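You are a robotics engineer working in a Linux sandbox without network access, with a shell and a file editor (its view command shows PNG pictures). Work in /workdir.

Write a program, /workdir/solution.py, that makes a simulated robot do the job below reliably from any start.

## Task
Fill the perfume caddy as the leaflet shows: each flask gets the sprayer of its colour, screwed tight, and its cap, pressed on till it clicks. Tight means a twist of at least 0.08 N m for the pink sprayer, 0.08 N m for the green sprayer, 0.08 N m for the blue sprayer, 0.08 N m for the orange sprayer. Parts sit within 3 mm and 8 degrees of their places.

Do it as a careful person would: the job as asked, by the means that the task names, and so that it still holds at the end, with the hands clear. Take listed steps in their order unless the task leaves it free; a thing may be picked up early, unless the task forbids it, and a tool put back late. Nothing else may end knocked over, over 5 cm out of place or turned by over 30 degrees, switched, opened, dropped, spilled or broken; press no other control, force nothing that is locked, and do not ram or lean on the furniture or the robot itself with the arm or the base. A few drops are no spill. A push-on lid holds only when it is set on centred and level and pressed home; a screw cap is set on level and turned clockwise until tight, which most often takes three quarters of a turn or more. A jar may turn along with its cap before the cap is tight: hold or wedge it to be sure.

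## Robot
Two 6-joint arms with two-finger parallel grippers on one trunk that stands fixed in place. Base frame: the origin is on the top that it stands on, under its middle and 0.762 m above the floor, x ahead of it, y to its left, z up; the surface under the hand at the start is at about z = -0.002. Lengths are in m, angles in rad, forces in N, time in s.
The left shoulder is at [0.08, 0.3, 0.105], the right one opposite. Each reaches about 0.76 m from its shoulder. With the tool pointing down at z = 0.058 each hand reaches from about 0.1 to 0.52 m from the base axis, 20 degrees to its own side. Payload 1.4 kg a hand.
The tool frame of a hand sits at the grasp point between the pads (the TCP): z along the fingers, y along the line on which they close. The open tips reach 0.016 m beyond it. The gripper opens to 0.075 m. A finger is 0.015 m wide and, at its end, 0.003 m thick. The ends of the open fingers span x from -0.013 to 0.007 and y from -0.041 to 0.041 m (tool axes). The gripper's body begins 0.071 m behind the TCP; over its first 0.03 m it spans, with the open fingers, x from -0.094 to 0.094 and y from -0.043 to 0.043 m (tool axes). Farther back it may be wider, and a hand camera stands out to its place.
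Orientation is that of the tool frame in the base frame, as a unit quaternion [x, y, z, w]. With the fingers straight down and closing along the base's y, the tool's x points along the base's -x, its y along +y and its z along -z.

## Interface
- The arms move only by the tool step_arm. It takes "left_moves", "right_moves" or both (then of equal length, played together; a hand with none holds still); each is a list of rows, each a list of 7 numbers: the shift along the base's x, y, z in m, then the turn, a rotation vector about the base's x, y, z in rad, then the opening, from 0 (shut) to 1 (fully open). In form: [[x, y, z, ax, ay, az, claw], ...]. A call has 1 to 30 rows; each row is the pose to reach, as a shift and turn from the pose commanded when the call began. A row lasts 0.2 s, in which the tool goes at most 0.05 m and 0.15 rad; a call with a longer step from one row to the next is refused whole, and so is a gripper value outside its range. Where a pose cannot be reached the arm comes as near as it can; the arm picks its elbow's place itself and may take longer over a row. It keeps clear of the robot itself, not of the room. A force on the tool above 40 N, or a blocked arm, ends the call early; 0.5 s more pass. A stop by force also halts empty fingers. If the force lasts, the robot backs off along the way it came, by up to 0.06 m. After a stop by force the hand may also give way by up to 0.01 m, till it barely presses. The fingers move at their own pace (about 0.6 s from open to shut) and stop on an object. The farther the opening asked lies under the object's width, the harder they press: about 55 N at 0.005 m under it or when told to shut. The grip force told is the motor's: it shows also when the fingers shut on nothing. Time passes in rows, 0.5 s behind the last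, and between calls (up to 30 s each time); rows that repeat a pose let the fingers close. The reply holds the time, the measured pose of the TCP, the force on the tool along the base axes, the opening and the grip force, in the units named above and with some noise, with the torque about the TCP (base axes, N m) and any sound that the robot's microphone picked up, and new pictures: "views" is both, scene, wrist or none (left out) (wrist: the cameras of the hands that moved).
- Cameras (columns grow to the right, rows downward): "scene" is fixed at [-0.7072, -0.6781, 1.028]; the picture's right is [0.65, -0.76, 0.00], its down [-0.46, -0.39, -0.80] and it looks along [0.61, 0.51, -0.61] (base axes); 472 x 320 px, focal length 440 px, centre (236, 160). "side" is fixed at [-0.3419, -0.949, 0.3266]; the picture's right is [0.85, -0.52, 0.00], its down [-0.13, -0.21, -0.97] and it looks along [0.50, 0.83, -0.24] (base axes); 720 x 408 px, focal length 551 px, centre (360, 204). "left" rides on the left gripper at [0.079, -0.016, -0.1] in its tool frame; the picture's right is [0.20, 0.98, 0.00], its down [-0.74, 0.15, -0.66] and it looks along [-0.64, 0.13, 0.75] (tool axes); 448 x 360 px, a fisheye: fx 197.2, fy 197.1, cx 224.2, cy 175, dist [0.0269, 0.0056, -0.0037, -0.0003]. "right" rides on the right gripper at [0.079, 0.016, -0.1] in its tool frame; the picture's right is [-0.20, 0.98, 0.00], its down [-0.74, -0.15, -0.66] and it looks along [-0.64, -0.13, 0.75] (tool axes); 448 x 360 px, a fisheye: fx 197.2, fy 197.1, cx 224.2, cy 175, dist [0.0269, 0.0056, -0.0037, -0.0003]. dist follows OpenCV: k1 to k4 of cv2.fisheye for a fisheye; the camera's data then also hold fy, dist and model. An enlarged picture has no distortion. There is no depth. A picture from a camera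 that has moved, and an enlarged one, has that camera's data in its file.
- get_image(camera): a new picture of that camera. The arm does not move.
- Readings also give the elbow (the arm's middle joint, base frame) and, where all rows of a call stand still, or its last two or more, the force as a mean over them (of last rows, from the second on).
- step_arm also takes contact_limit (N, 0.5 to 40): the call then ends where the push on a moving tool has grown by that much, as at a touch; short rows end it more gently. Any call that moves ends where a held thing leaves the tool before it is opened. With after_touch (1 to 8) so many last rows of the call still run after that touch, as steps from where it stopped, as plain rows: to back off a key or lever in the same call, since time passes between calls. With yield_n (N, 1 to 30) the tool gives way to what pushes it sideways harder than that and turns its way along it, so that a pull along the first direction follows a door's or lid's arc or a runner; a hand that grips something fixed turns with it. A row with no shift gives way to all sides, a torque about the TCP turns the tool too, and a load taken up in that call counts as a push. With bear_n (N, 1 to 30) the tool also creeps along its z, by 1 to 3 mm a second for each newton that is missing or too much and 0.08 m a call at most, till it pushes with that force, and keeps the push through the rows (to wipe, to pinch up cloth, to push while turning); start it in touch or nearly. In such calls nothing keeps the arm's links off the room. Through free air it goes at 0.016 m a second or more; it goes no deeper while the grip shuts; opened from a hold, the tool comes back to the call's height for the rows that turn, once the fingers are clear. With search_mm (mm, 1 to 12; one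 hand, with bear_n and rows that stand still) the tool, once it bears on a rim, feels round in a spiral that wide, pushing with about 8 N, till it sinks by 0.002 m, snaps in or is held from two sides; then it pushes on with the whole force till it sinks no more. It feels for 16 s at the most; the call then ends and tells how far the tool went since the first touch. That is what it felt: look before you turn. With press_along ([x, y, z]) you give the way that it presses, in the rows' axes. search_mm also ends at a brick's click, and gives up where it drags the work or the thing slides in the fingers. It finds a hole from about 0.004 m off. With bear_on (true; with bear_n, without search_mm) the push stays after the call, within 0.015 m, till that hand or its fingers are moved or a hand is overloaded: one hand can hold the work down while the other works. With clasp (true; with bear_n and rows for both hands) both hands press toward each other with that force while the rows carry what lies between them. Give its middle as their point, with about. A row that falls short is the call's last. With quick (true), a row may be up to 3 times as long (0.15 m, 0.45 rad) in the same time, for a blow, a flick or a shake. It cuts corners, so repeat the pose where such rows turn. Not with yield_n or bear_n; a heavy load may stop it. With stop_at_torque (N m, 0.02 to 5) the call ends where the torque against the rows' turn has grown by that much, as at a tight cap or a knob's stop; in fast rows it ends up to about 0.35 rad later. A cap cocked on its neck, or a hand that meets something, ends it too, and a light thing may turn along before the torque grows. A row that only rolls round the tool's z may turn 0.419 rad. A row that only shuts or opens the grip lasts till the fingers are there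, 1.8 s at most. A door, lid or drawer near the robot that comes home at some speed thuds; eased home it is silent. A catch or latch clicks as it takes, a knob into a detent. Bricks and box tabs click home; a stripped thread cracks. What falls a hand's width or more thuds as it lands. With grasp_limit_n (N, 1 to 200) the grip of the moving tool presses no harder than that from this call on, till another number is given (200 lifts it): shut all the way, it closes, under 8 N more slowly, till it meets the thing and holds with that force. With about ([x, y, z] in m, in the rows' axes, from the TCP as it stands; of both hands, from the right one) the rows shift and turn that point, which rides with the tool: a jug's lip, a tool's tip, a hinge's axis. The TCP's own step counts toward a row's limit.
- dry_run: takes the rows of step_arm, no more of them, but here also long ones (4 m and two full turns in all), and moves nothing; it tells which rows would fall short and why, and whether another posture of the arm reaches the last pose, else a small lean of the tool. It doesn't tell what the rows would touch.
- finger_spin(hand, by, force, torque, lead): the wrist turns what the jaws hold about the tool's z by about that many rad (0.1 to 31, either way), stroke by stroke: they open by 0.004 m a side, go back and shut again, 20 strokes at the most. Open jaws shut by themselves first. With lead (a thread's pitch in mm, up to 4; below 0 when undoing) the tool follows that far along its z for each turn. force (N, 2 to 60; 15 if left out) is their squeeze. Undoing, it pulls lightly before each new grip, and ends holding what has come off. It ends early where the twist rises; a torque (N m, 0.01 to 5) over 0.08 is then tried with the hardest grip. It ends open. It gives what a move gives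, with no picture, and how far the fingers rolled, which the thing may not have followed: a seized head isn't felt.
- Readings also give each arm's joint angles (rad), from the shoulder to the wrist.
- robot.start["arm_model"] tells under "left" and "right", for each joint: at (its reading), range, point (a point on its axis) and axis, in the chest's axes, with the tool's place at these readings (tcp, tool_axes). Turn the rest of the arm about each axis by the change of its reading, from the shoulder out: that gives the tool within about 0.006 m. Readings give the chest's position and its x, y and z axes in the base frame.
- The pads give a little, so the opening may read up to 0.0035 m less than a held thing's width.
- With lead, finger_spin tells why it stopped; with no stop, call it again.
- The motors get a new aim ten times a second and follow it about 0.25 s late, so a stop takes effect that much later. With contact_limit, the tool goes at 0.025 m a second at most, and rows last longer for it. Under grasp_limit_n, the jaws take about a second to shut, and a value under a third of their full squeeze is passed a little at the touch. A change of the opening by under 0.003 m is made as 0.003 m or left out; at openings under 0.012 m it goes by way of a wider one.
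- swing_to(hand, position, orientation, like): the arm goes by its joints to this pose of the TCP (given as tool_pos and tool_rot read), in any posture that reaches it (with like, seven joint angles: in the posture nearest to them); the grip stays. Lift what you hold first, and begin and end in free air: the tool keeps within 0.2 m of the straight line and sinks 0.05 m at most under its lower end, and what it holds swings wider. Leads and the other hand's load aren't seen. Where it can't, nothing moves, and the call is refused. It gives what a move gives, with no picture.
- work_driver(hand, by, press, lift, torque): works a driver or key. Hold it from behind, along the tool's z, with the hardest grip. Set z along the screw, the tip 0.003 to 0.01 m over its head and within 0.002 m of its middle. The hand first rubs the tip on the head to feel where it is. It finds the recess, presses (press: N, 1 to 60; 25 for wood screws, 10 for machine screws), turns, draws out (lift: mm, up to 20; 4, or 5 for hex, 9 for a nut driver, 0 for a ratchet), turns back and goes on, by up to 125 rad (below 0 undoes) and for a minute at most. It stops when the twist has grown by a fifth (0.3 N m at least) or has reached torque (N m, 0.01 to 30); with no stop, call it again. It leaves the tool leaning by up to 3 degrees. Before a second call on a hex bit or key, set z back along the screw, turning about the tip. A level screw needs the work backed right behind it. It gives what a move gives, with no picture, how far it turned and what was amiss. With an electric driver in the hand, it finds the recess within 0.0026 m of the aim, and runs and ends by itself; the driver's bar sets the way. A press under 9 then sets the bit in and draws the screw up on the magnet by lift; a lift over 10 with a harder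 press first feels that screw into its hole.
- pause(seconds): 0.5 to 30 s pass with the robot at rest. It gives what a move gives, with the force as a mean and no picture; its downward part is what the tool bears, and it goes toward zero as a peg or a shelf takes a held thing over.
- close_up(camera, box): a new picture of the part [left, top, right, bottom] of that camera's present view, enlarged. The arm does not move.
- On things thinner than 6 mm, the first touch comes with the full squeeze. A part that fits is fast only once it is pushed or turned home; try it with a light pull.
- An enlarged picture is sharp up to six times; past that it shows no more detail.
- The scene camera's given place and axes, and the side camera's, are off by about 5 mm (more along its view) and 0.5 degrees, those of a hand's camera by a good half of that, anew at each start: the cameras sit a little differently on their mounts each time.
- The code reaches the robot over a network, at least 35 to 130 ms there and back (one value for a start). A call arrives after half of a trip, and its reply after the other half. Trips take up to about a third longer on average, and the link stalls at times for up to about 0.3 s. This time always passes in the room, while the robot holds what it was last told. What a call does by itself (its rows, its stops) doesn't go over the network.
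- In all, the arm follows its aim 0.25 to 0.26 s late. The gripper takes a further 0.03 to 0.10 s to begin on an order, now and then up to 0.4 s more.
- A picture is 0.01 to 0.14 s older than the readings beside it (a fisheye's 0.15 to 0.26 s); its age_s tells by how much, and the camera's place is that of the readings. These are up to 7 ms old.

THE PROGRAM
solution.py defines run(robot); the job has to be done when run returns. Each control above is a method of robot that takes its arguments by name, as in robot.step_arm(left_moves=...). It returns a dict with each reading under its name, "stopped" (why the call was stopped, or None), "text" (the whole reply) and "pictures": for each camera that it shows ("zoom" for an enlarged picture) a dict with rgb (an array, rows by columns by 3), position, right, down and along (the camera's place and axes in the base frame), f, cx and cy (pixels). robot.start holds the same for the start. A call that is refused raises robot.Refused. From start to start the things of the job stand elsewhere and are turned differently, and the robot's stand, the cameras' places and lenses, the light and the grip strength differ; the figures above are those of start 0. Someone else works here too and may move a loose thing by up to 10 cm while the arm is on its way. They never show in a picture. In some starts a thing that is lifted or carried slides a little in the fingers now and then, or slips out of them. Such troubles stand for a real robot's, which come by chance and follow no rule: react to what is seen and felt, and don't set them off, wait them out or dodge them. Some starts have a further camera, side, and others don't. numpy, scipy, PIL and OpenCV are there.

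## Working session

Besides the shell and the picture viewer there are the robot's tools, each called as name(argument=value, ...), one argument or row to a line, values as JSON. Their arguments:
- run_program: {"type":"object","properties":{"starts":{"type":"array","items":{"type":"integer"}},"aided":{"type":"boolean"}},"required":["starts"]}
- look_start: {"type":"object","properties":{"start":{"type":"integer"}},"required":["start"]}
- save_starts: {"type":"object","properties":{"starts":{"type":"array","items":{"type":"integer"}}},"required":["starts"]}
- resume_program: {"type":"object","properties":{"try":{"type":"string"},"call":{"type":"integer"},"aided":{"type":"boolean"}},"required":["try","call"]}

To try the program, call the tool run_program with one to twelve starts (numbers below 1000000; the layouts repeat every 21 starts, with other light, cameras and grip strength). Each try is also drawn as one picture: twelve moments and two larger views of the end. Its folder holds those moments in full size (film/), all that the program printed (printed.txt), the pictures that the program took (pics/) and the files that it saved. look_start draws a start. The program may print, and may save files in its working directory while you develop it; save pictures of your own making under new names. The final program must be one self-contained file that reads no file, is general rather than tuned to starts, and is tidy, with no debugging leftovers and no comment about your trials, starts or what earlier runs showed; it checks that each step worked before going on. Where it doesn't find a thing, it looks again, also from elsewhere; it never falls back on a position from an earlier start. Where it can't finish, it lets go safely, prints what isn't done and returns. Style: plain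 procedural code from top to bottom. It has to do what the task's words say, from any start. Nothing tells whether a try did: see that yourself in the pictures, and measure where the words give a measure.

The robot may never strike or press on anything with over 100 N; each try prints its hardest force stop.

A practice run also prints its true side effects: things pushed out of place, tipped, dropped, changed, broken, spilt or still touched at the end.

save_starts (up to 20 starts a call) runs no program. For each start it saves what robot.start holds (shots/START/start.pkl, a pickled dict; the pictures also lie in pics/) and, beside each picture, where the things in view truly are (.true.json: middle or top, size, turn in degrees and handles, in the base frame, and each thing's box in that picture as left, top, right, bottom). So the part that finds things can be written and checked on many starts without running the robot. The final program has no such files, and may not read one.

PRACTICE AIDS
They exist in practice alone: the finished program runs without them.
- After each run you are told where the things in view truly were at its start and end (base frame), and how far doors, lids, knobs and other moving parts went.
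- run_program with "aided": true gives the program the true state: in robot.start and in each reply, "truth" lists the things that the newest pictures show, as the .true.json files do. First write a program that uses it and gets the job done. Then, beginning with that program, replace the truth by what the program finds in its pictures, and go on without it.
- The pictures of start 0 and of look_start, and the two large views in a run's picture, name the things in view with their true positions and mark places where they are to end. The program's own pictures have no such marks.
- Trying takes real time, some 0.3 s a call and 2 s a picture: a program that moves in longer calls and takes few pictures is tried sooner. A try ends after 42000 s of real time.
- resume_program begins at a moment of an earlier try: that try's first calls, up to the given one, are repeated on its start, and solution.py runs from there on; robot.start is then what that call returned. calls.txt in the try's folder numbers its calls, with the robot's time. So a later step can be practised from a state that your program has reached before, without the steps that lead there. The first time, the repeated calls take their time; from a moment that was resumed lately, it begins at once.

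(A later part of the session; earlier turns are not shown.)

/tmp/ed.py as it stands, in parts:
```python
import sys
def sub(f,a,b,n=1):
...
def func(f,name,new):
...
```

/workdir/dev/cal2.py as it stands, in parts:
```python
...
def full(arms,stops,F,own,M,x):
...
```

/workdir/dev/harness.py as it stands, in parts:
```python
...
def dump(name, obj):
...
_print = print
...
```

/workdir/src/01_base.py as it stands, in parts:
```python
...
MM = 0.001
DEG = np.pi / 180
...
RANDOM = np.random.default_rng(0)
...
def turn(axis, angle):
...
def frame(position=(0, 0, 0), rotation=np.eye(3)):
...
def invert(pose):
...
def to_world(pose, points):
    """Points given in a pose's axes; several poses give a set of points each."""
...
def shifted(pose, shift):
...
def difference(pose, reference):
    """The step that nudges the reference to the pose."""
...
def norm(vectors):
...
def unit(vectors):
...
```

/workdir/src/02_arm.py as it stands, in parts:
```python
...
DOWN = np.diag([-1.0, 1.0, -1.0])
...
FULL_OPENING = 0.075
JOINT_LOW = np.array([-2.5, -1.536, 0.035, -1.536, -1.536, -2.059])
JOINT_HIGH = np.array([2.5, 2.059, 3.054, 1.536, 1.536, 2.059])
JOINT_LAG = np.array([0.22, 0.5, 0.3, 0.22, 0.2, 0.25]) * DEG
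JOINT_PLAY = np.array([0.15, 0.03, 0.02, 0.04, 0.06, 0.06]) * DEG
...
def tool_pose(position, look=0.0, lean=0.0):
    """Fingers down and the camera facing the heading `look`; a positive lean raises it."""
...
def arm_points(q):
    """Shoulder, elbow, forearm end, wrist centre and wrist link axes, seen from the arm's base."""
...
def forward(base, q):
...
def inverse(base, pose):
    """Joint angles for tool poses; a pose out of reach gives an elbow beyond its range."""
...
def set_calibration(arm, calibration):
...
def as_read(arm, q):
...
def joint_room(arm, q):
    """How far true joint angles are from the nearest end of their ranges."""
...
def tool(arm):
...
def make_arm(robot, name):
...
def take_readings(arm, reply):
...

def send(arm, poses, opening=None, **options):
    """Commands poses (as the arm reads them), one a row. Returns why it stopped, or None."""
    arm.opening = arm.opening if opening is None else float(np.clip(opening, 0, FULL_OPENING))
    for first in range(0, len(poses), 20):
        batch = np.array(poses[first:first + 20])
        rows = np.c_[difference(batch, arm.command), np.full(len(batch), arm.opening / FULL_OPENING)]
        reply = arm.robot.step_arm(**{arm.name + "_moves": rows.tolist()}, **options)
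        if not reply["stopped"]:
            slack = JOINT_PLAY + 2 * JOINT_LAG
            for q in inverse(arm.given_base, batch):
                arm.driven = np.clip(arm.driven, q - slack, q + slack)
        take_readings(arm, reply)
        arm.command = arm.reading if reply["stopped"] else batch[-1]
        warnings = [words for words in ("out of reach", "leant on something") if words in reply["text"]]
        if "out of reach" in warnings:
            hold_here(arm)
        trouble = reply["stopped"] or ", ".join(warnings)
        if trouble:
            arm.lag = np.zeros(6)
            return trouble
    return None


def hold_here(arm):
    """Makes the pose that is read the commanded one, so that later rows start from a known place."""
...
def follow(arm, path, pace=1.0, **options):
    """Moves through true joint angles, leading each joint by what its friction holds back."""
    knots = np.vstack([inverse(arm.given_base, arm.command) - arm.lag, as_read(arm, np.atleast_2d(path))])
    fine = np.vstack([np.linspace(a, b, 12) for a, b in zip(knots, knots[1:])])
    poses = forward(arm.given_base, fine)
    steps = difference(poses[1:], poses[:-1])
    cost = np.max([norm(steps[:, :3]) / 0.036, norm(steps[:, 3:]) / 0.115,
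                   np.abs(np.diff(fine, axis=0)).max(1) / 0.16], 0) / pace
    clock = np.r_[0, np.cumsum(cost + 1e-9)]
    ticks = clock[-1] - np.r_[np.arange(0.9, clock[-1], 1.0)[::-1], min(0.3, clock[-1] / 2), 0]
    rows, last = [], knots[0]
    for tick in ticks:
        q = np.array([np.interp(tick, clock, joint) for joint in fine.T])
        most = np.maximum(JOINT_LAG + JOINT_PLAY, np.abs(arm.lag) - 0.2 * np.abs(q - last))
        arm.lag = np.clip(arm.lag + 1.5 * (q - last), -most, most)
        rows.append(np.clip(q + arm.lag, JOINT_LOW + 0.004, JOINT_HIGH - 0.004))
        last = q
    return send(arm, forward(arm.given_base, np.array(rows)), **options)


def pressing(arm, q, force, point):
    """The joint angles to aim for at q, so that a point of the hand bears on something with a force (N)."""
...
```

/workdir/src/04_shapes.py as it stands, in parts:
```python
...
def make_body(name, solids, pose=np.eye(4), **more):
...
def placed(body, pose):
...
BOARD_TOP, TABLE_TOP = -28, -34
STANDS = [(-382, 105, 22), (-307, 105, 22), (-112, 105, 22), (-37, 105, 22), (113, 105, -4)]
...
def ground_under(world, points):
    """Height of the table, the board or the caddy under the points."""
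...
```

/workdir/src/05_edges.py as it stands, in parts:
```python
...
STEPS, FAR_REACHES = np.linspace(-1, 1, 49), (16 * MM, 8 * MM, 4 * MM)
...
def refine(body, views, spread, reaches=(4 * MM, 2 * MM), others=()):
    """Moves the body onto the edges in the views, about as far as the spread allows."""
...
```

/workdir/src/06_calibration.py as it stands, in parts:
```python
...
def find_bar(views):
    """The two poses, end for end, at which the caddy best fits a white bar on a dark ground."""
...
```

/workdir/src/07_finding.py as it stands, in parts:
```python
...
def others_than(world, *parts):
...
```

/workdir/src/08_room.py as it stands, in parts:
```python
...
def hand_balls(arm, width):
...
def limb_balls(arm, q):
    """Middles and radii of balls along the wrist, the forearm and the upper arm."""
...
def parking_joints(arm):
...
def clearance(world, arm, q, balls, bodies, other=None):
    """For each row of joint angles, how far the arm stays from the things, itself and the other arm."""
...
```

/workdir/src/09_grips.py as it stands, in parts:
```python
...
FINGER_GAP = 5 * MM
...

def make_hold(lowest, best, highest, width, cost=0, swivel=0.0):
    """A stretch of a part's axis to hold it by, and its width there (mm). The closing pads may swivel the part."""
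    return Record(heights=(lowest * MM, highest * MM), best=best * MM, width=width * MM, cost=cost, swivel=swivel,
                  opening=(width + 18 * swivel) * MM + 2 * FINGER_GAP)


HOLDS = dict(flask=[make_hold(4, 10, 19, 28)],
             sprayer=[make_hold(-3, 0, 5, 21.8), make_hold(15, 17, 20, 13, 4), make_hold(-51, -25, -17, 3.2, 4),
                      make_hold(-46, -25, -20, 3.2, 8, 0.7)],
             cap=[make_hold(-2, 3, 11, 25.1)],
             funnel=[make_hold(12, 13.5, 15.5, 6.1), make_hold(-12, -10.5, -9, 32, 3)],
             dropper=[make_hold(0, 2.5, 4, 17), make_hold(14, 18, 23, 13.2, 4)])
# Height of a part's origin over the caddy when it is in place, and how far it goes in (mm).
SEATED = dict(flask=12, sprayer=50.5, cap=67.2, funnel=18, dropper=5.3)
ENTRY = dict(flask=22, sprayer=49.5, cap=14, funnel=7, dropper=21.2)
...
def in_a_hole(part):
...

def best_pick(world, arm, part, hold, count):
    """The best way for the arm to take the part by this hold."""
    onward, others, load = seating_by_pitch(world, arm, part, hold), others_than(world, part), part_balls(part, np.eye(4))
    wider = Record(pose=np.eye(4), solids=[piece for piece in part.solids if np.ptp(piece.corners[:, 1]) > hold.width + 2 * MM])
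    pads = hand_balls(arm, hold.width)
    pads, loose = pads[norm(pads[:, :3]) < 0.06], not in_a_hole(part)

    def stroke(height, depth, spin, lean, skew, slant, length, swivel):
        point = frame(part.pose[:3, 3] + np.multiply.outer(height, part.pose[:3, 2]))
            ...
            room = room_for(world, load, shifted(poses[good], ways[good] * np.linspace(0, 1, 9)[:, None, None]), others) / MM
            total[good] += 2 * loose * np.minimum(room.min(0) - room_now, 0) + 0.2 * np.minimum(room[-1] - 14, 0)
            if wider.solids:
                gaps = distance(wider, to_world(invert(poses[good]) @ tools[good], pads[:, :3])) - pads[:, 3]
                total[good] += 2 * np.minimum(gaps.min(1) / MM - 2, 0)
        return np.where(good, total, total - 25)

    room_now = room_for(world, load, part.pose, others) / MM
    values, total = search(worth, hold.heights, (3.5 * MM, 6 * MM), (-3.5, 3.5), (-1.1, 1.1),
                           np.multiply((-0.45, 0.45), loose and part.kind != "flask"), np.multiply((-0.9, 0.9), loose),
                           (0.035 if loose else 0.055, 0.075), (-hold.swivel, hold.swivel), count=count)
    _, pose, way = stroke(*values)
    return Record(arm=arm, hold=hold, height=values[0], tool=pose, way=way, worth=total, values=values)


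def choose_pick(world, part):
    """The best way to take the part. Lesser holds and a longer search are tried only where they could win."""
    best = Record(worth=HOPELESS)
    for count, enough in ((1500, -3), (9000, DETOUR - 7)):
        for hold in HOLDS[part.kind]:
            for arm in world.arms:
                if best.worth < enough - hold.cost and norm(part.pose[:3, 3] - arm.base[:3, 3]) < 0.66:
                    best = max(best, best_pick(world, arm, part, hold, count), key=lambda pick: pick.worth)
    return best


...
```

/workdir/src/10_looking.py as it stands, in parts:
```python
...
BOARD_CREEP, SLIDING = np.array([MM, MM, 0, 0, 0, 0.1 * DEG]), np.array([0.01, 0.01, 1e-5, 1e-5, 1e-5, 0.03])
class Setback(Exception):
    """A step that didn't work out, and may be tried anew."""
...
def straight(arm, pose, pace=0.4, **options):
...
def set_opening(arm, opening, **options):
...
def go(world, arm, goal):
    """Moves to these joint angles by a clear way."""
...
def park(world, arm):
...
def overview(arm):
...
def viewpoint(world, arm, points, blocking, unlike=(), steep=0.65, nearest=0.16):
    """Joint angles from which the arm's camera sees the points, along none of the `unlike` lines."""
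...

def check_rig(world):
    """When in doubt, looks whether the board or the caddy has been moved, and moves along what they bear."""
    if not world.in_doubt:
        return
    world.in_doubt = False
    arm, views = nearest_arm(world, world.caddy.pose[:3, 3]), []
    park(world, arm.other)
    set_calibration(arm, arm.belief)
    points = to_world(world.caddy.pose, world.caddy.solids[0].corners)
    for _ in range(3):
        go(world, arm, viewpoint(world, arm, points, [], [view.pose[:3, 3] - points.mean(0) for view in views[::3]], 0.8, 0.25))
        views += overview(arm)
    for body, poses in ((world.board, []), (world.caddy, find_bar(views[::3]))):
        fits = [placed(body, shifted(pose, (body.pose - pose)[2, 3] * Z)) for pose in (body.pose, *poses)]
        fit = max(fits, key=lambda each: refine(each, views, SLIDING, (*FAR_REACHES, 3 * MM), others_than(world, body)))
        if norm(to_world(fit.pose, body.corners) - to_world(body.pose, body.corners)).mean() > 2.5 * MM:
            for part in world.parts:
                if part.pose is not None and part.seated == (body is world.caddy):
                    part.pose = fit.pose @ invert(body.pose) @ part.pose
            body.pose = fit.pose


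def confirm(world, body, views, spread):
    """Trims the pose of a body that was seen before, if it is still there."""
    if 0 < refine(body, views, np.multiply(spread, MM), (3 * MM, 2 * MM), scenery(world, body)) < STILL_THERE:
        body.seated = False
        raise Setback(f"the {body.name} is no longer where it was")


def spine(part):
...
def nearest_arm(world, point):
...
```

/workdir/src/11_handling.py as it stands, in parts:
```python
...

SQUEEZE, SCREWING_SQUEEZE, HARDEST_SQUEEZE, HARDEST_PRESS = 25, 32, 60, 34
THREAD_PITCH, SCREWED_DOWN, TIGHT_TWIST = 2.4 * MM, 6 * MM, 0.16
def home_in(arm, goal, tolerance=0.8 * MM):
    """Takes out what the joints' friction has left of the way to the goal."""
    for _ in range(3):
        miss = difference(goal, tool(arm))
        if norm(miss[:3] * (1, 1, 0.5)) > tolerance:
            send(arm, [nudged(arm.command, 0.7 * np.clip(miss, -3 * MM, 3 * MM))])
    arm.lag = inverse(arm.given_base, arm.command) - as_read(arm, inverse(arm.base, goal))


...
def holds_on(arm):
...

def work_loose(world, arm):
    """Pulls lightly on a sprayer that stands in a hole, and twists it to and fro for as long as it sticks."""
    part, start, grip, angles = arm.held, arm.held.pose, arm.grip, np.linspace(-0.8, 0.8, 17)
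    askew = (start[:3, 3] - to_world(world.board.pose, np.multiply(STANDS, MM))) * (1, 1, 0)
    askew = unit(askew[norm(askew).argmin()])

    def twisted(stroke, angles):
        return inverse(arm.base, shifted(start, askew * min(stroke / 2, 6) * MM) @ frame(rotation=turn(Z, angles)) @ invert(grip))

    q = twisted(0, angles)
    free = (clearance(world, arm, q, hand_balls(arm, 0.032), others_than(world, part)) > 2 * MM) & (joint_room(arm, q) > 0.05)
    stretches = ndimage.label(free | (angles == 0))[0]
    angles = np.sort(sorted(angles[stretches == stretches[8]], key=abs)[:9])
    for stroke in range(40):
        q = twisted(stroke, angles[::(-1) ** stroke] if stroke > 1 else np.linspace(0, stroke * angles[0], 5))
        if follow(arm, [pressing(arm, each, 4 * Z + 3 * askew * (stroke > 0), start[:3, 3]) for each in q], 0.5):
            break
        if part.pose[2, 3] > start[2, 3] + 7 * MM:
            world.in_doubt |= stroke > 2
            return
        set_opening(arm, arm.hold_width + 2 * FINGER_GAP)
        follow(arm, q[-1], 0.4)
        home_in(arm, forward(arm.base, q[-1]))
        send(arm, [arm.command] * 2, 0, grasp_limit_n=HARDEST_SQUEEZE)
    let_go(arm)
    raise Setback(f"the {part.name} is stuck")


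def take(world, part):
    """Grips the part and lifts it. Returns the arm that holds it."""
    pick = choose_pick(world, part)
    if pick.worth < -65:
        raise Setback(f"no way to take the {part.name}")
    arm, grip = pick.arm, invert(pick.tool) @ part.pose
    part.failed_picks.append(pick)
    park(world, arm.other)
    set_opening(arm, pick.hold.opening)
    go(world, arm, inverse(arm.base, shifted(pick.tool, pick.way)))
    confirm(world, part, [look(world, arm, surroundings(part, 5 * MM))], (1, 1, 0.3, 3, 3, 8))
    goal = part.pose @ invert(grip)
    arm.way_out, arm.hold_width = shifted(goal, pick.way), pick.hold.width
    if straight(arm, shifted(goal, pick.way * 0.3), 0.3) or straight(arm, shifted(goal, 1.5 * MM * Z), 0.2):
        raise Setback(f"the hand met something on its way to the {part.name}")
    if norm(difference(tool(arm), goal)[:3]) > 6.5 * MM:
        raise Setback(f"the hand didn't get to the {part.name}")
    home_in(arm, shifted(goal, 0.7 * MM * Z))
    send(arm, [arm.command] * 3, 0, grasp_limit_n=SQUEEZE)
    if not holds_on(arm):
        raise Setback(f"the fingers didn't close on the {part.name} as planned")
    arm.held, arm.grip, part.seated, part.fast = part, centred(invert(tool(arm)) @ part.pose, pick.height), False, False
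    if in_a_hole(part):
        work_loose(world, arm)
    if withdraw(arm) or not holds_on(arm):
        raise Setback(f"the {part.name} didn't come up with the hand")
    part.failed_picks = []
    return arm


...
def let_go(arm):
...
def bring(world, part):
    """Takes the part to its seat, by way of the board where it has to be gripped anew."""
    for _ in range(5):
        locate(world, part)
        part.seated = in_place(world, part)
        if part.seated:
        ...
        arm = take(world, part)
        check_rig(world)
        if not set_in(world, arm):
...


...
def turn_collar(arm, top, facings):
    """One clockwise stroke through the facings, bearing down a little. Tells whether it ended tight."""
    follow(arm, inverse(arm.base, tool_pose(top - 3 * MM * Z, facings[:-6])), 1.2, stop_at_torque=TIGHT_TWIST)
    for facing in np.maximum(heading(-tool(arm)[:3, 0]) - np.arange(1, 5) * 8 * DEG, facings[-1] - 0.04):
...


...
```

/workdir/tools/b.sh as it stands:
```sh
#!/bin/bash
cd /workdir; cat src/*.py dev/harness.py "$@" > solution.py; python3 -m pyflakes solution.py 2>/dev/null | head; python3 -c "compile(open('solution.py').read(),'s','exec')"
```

View /tmp/m.png

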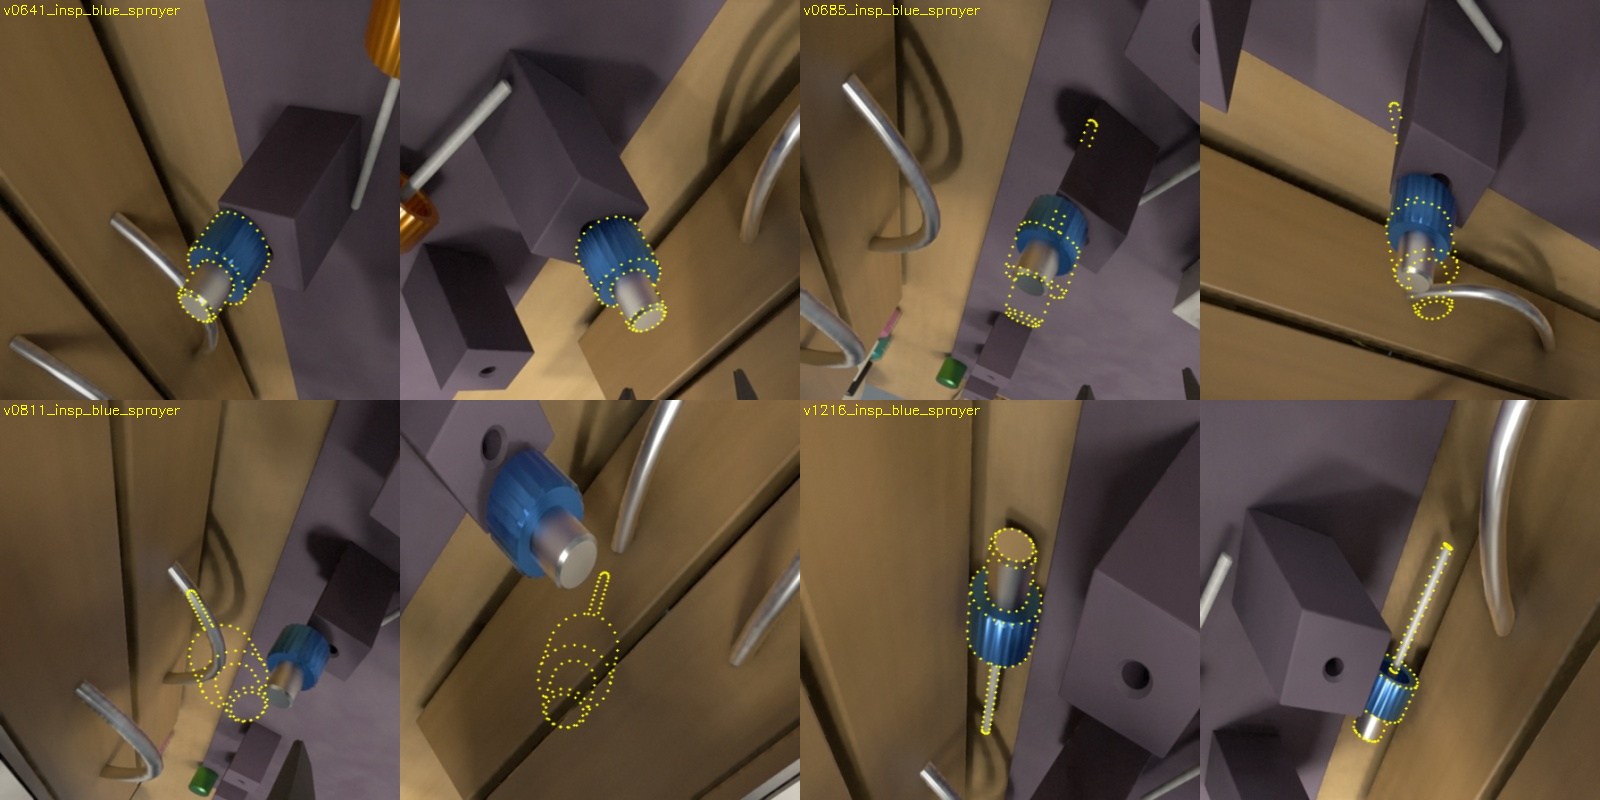

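```bash
cd /workdir && cat > /tmp/p6.py <<'EOF'
exec(open('/workdir/tools/ed.py').read())
func('02','send','''def send(arm, poses, opening=None, **options):
    """Commands poses (as the arm reads them), one a row. Returns why it stopped, or None."""
    arm.opening = arm.opening if opening is None else float(np.clip(opening, 0, FULL_OPENING))
    for first in range(0, len(poses), 20):
        batch = np.array(poses[first:first + 20])
        rows = np.c_[difference(batch, arm.command), np.full(len(batch), arm.opening / FULL_OPENING)]
        reply = arm.robot.step_arm(**{arm.name + "_moves": rows.tolist()}, **options)
        if reply["stopped"]:
            for each in (arm, arm.other):
                take_readings(each, reply)
                each.command, each.lag = each.reading, np.zeros(6)
            return reply["stopped"]
        for q in inverse(arm.given_base, batch):
            arm.driven = np.clip(arm.driven, q - JOINT_PLAY - 2 * JOINT_LAG, q + JOINT_PLAY + 2 * JOINT_LAG)
        take_readings(arm, reply)
        arm.command = batch[-1]
        if "out of reach" in reply["text"]:
            hold_here(arm)
            return "out of reach"
        if "leant on something" in reply["text"]:
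            return "the arm leant on something"
    return None
''')
sub('02',"""        arm.command = arm.reading
    except""","""        arm.command, arm.lag = arm.reading, np.zeros(6)
    except""")
sub('02',"norm(steps[:, 3:]) / 0.115","norm(steps[:, 3:]) / 0.11")
sub('11',"])), 1.2","])), 1.1",2)
sub('11',"    arm.lag = inverse(arm.given_base, arm.command) - as_read(arm, inverse(arm.base, goal))\n","    arm.lag = np.clip(inverse(arm.given_base, arm.command) - as_read(arm, inverse(arm.base, goal)), -DEG, DEG)\n")
sub('09',"def make_hold(lowest, best, highest, width, cost=0, swivel=0.0):","def make_hold(lowest, best, highest, width, cost=0, swivel=0.0, lean=1.1):")
sub('09',"cost=cost, swivel=swivel,\n                  opening","cost=cost, swivel=swivel,\n                  lean=lean, opening")
sub('09',"(-3.5, 3.5), (-1.1, 1.1),","(-3.5, 3.5), (-hold.lean, hold.lean),")
sub('09',"make_hold(14, 18, 23, 13.2, 4)])\n","make_hold(14, 18, 23, 13.2, 4)])\nFIRM_HOLD = make_hold(-2, -1, 0, 21.8, lean=0.1)\n")
sub('09',"for hold in HOLDS[part.kind]:","for hold in [FIRM_HOLD] if stuck_beside_hole(world, part).any() else HOLDS[part.kind]:")
sub('09','''def best_pick(world, arm''','''def stuck_beside_hole(world, part):
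    """For a sprayer that stands on a stand but off its hole, the direction from the hole to it; else zero."""
    offsets = (part.pose[:3, 3] - to_world(world.board.pose, np.multiply(STANDS[:4], MM))) * (1, 1, 0)
    return in_a_hole(part) * unit(offsets[(norm(offsets) > 3 * MM) & (norm(offsets) < 17 * MM)].sum(0))


def best_pick(world, arm''')
func('11','work_loose','''def work_loose(world, arm):
    """Twists a stuck sprayer to and fro, easing it up and outward, till it comes free."""
    part, start, outward = arm.held, arm.held.pose, stuck_beside_hole(world, arm.held)
    hand = invert(start) @ shifted(tool(arm), (start[2, 3] + 9.5 * MM - tool(arm)[2, 3]) * Z)

    def twisted(stroke, angles):
        return inverse(arm.base, shifted(start, outward * min(stroke / 2, 6) * MM) @ frame(rotation=turn(Z, angles)) @ hand)

    angles = np.arange(-8, 9) * 0.1
    q = twisted(0, angles)
    free = (clearance(world, arm, q, hand_balls(arm, 0.032), others_than(world, part)) > 0) & (joint_room(arm, q) > 0.05)
    stretches = ndimage.label(free | (angles == 0))[0]
    angles = np.sort(sorted(angles[stretches == stretches[8]], key=abs)[:9])
    world.in_doubt = True
    for stroke in range(40):
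        q = twisted(stroke, angles[::(-1) ** stroke])
        set_opening(arm, arm.hold_width + 2 * FINGER_GAP)
        straight(arm, forward(arm.base, q[0]))
        home_in(arm, forward(arm.base, q[0]))
        send(arm, [arm.command] * 2, 0, grasp_limit_n=HARDEST_SQUEEZE)
        arm.grip = invert(hand)
        if follow(arm, [pressing(arm, each, 4 * Z + 3 * outward, start[:3, 3]) for each in q], 0.7) or not holds_on(arm):
            break
        if norm(part.pose[:3, 3] - start[:3, 3]) > 18 * MM and part.pose[2, 3] > start[2, 3] + 8 * MM:
            return
    let_go(arm)
    part.pose = start
    raise Setback(f"the {part.name} is stuck")
''')
sub('11',"    if in_a_hole(part):\n        work_loose","    if pick.hold is FIRM_HOLD:\n        work_loose")
sub('11',"25, 32, 60, 34","25, 32, 200, 34")
func('10','check_rig','''def check_rig(world):
    """When in doubt, looks whether the caddy has moved, alone or with the board, and moves along what they bear."""
    if not world.in_doubt:
        return
    arm, views, world.in_doubt = nearest_arm(world, world.caddy.pose[:3, 3]), [], False
    park(world, arm.other)
    set_calibration(arm, arm.belief)
    corners = to_world(world.caddy.pose, world.caddy.solids[0].corners)
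    for _ in range(3):
        sights = [view.pose[:3, 3] - corners.mean(0) for view in views[::3]]
        go(world, arm, viewpoint(world, arm, corners, [], sights, 0.8, 0.25))
        views += overview(arm)

    def support(body, spread=SLIDING, reaches=(3 * MM,)):
        return refine(body, views, spread, reaches, others_than(world, *world.rig))

    fits = [placed(world.caddy, shifted(pose, (world.origin - pose)[2, 3] * Z)) for pose in (world.caddy.pose, *find_bar(views[::3]))]
    pose = max(fits, key=lambda fit: support(fit, reaches=(*FAR_REACHES, 3 * MM))).pose
    if norm(to_world(pose, world.caddy.solids[0].corners) - corners).mean() < 2.5 * MM:
        return
    both = make_body("rig", world.board.solids + world.caddy.solids, pose)
    support(both, reaches=(5 * MM, 3 * MM))
    together = support(placed(world.board, both.pose), SLIDING / 100) > support(placed(world.board, world.board.pose), SLIDING / 100)
    change = (both.pose if together else pose) @ invert(world.caddy.pose)
    on_board = [part for part in world.parts if together and part.pose is not None and part is not arm.held
                and ground_under(world, part.pose[:3, 3]) > world.origin[2, 3] + (TABLE_TOP + 1) * MM]
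    for body in [*world.rig, *on_board] if together else [world.caddy] + [part for part in world.parts if part.seated]:
        body.pose = change @ body.pose
''')
EOF
python3 /tmp/p6.py
cat > dev/e11.py <<'EOF'
def run(robot):
    l,r=[make_arm(robot,n) for n in('left','right')]; l.other,r.other=r,l; out=[]
    for a in(l,r): straight(a,tool_pose([.25,.3*a.side,.15]),1.); follow(a,parking_joints(a))
    for a in (r,l):
        follow(a,inverse(a.base,tool_pose([.25,.25*a.side,.12]))); n=0
        while n<(260 if a is r else 100):
            p=frame([RANDOM.uniform(.12,.36),a.side*RANDOM.uniform(-.1,.5),RANDOM.uniform(.02,.16)],turn(Z,RANDOM.uniform(-3.14,3.14))@turn(X,RANDOM.uniform(-.4,.4))@turn(Y,RANDOM.uniform(-1.2,1.))@DOWN)
            q=inverse(a.given_base,p)
            if np.minimum(q-JOINT_LOW,JOINT_HIGH-q).min()<.05: continue
            m,rad=limb_balls(a,q); w=arm_points(q)[3]
            if norm(w[:2])>.15 and norm(m[:,:2]).min()>.17: continue
            try: t=robot.dry_run(**{a.name+'_moves':[[*difference(x,a.command),1] for x in forward(a.given_base,np.linspace(a.q,q,4)[1:])]})['text']
            except robot.Refused as e: t='REF '+str(e)
            out.append((a.name,q,t)); n+=1
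        follow(a,parking_joints(a))
    pickle.dump(out,open('dry.pkl','wb')); _print(len(out),[o[2][:200] for o in out[:4]])
EOF
tools/b.sh dev/e11.py
```

```text
(no output)
```

run_program(
  starts=[19],
  aided=true,
)

```text
start 19: the program ran to its end; ended at 46 s after 368 calls; force stops 0; side effects: none; picture: runs/030_start19/film.png
truly, at the start (base frame, m): pink scent flask middle [0.224, 0.154, 0.034], turned -117.0 degrees; green scent flask middle [0.28, 0.14, 0.034], turned 132.0 degrees; blue scent flask middle [0.318, -0.44, 0.034], turned -44.0 degrees; orange scent flask middle [0.446, -0.417, 0.008], turned 69.0 degrees; little funnel middle [0.406, -0.185, 0.018], turned 99.0 degrees; dropper middle [0.349, -0.18, 0.026], turned -178.0 degrees; pink sprayer middle [0.456, 0.28, 0.01], turned -28.0 degrees; pink flask cap middle [0.235, 0.298, 0.013], turned -119.0 degrees; green sprayer middle [0.255, 0.221, 0.01], turned 78.0 degrees; green flask cap middle [0.362, 0.3, 0.013], turned 169.0 degrees; blue sprayer middle [0.424, -0.085, 0.01], turned -49.0 degrees; blue flask cap middle [0.393, -0.479, 0.013], turned 46.0 degrees; orange sprayer middle [0.349, -0.118, 0.01], turned -44.0 degrees; orange flask cap middle [0.218, -0.444, 0.013], turned 1.0 degrees; nail polish cap middle [0.526, 0.293, 0.039], turned -88.0 degrees; nail polish cap middle [0.51, 0.214, 0.039], turned -97.0 degrees
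truly, at the end (base frame, m): pink scent flask middle [0.224, 0.154, 0.034], turned -117.0 degrees; green scent flask middle [0.28, 0.14, 0.034], turned 132.0 degrees; blue scent flask middle [0.318, -0.44, 0.034], turned -44.0 degrees; orange scent flask middle [0.446, -0.417, 0.008], turned 69.0 degrees; little funnel middle [0.406, -0.185, 0.018], turned 99.0 degrees; dropper middle [0.349, -0.18, 0.026], turned -178.0 degrees; pink sprayer middle [0.456, 0.28, 0.01], turned -28.0 degrees; pink flask cap middle [0.235, 0.298, 0.013], turned -119.0 degrees; green sprayer middle [0.255, 0.221, 0.01], turned 78.0 degrees; green flask cap middle [0.362, 0.3, 0.013], turned 169.0 degrees; blue sprayer middle [0.424, -0.085, 0.01], turned -49.0 degrees; blue flask cap middle [0.393, -0.479, 0.013], turned 46.0 degrees; orange sprayer middle [0.349, -0.118, 0.01], turned -44.0 degrees; orange flask cap middle [0.218, -0.444, 0.013], turned 1.0 degrees; face wash tube cap middle [0.192, -0.528, 0.025], turned 84.0 degrees; face wash tube middle [0.273, -0.537, 0.01], turned 84.0 degrees
360 ['every row is in reach', "right hand would fall short: row 3 (row 3: the arm would meet the robot's body; short by 0.039 m and 0.349 rad; no clear posture reaches the last pose from here; it does with the tool turned by [-0.17", 'every row is in reach', "right hand would fall short: row 3 (row 3: the arm would meet the robot's body; short by 0.015 m and 0.541 rad; no clear posture reaches the last pose from here)"]
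```

```bash
cd /workdir && wc src/*.py && ls runs | tail -20
```

```text
   111    439   3531 src/01_base.py
   211   1214   9900 src/02_arm.py
    83    384   3621 src/03_camera.py
   196   1134   9695 src/04_shapes.py
    88    590   4644 src/05_edges.py
   157    897   8223 src/06_calibration.py
   219   1505  11979 src/07_finding.py
   172   1112   8773 src/08_room.py
   196   1484  11096 src/09_grips.py
   273   1619  13306 src/10_looking.py
   284   1760  13972 src/11_handling.py
    71    262   2278 src/12_job.py
  2061  12400 101018 total
016_start9
017_start0
019_start0
019_start15
019_start2
019_start4
019_start6
019_start9
020_start6
021_start6
022_start6
023_start6
024_start6
025_start6
026_start6
027_start6
028_start19
028_start6
029_start19
030_start19
```

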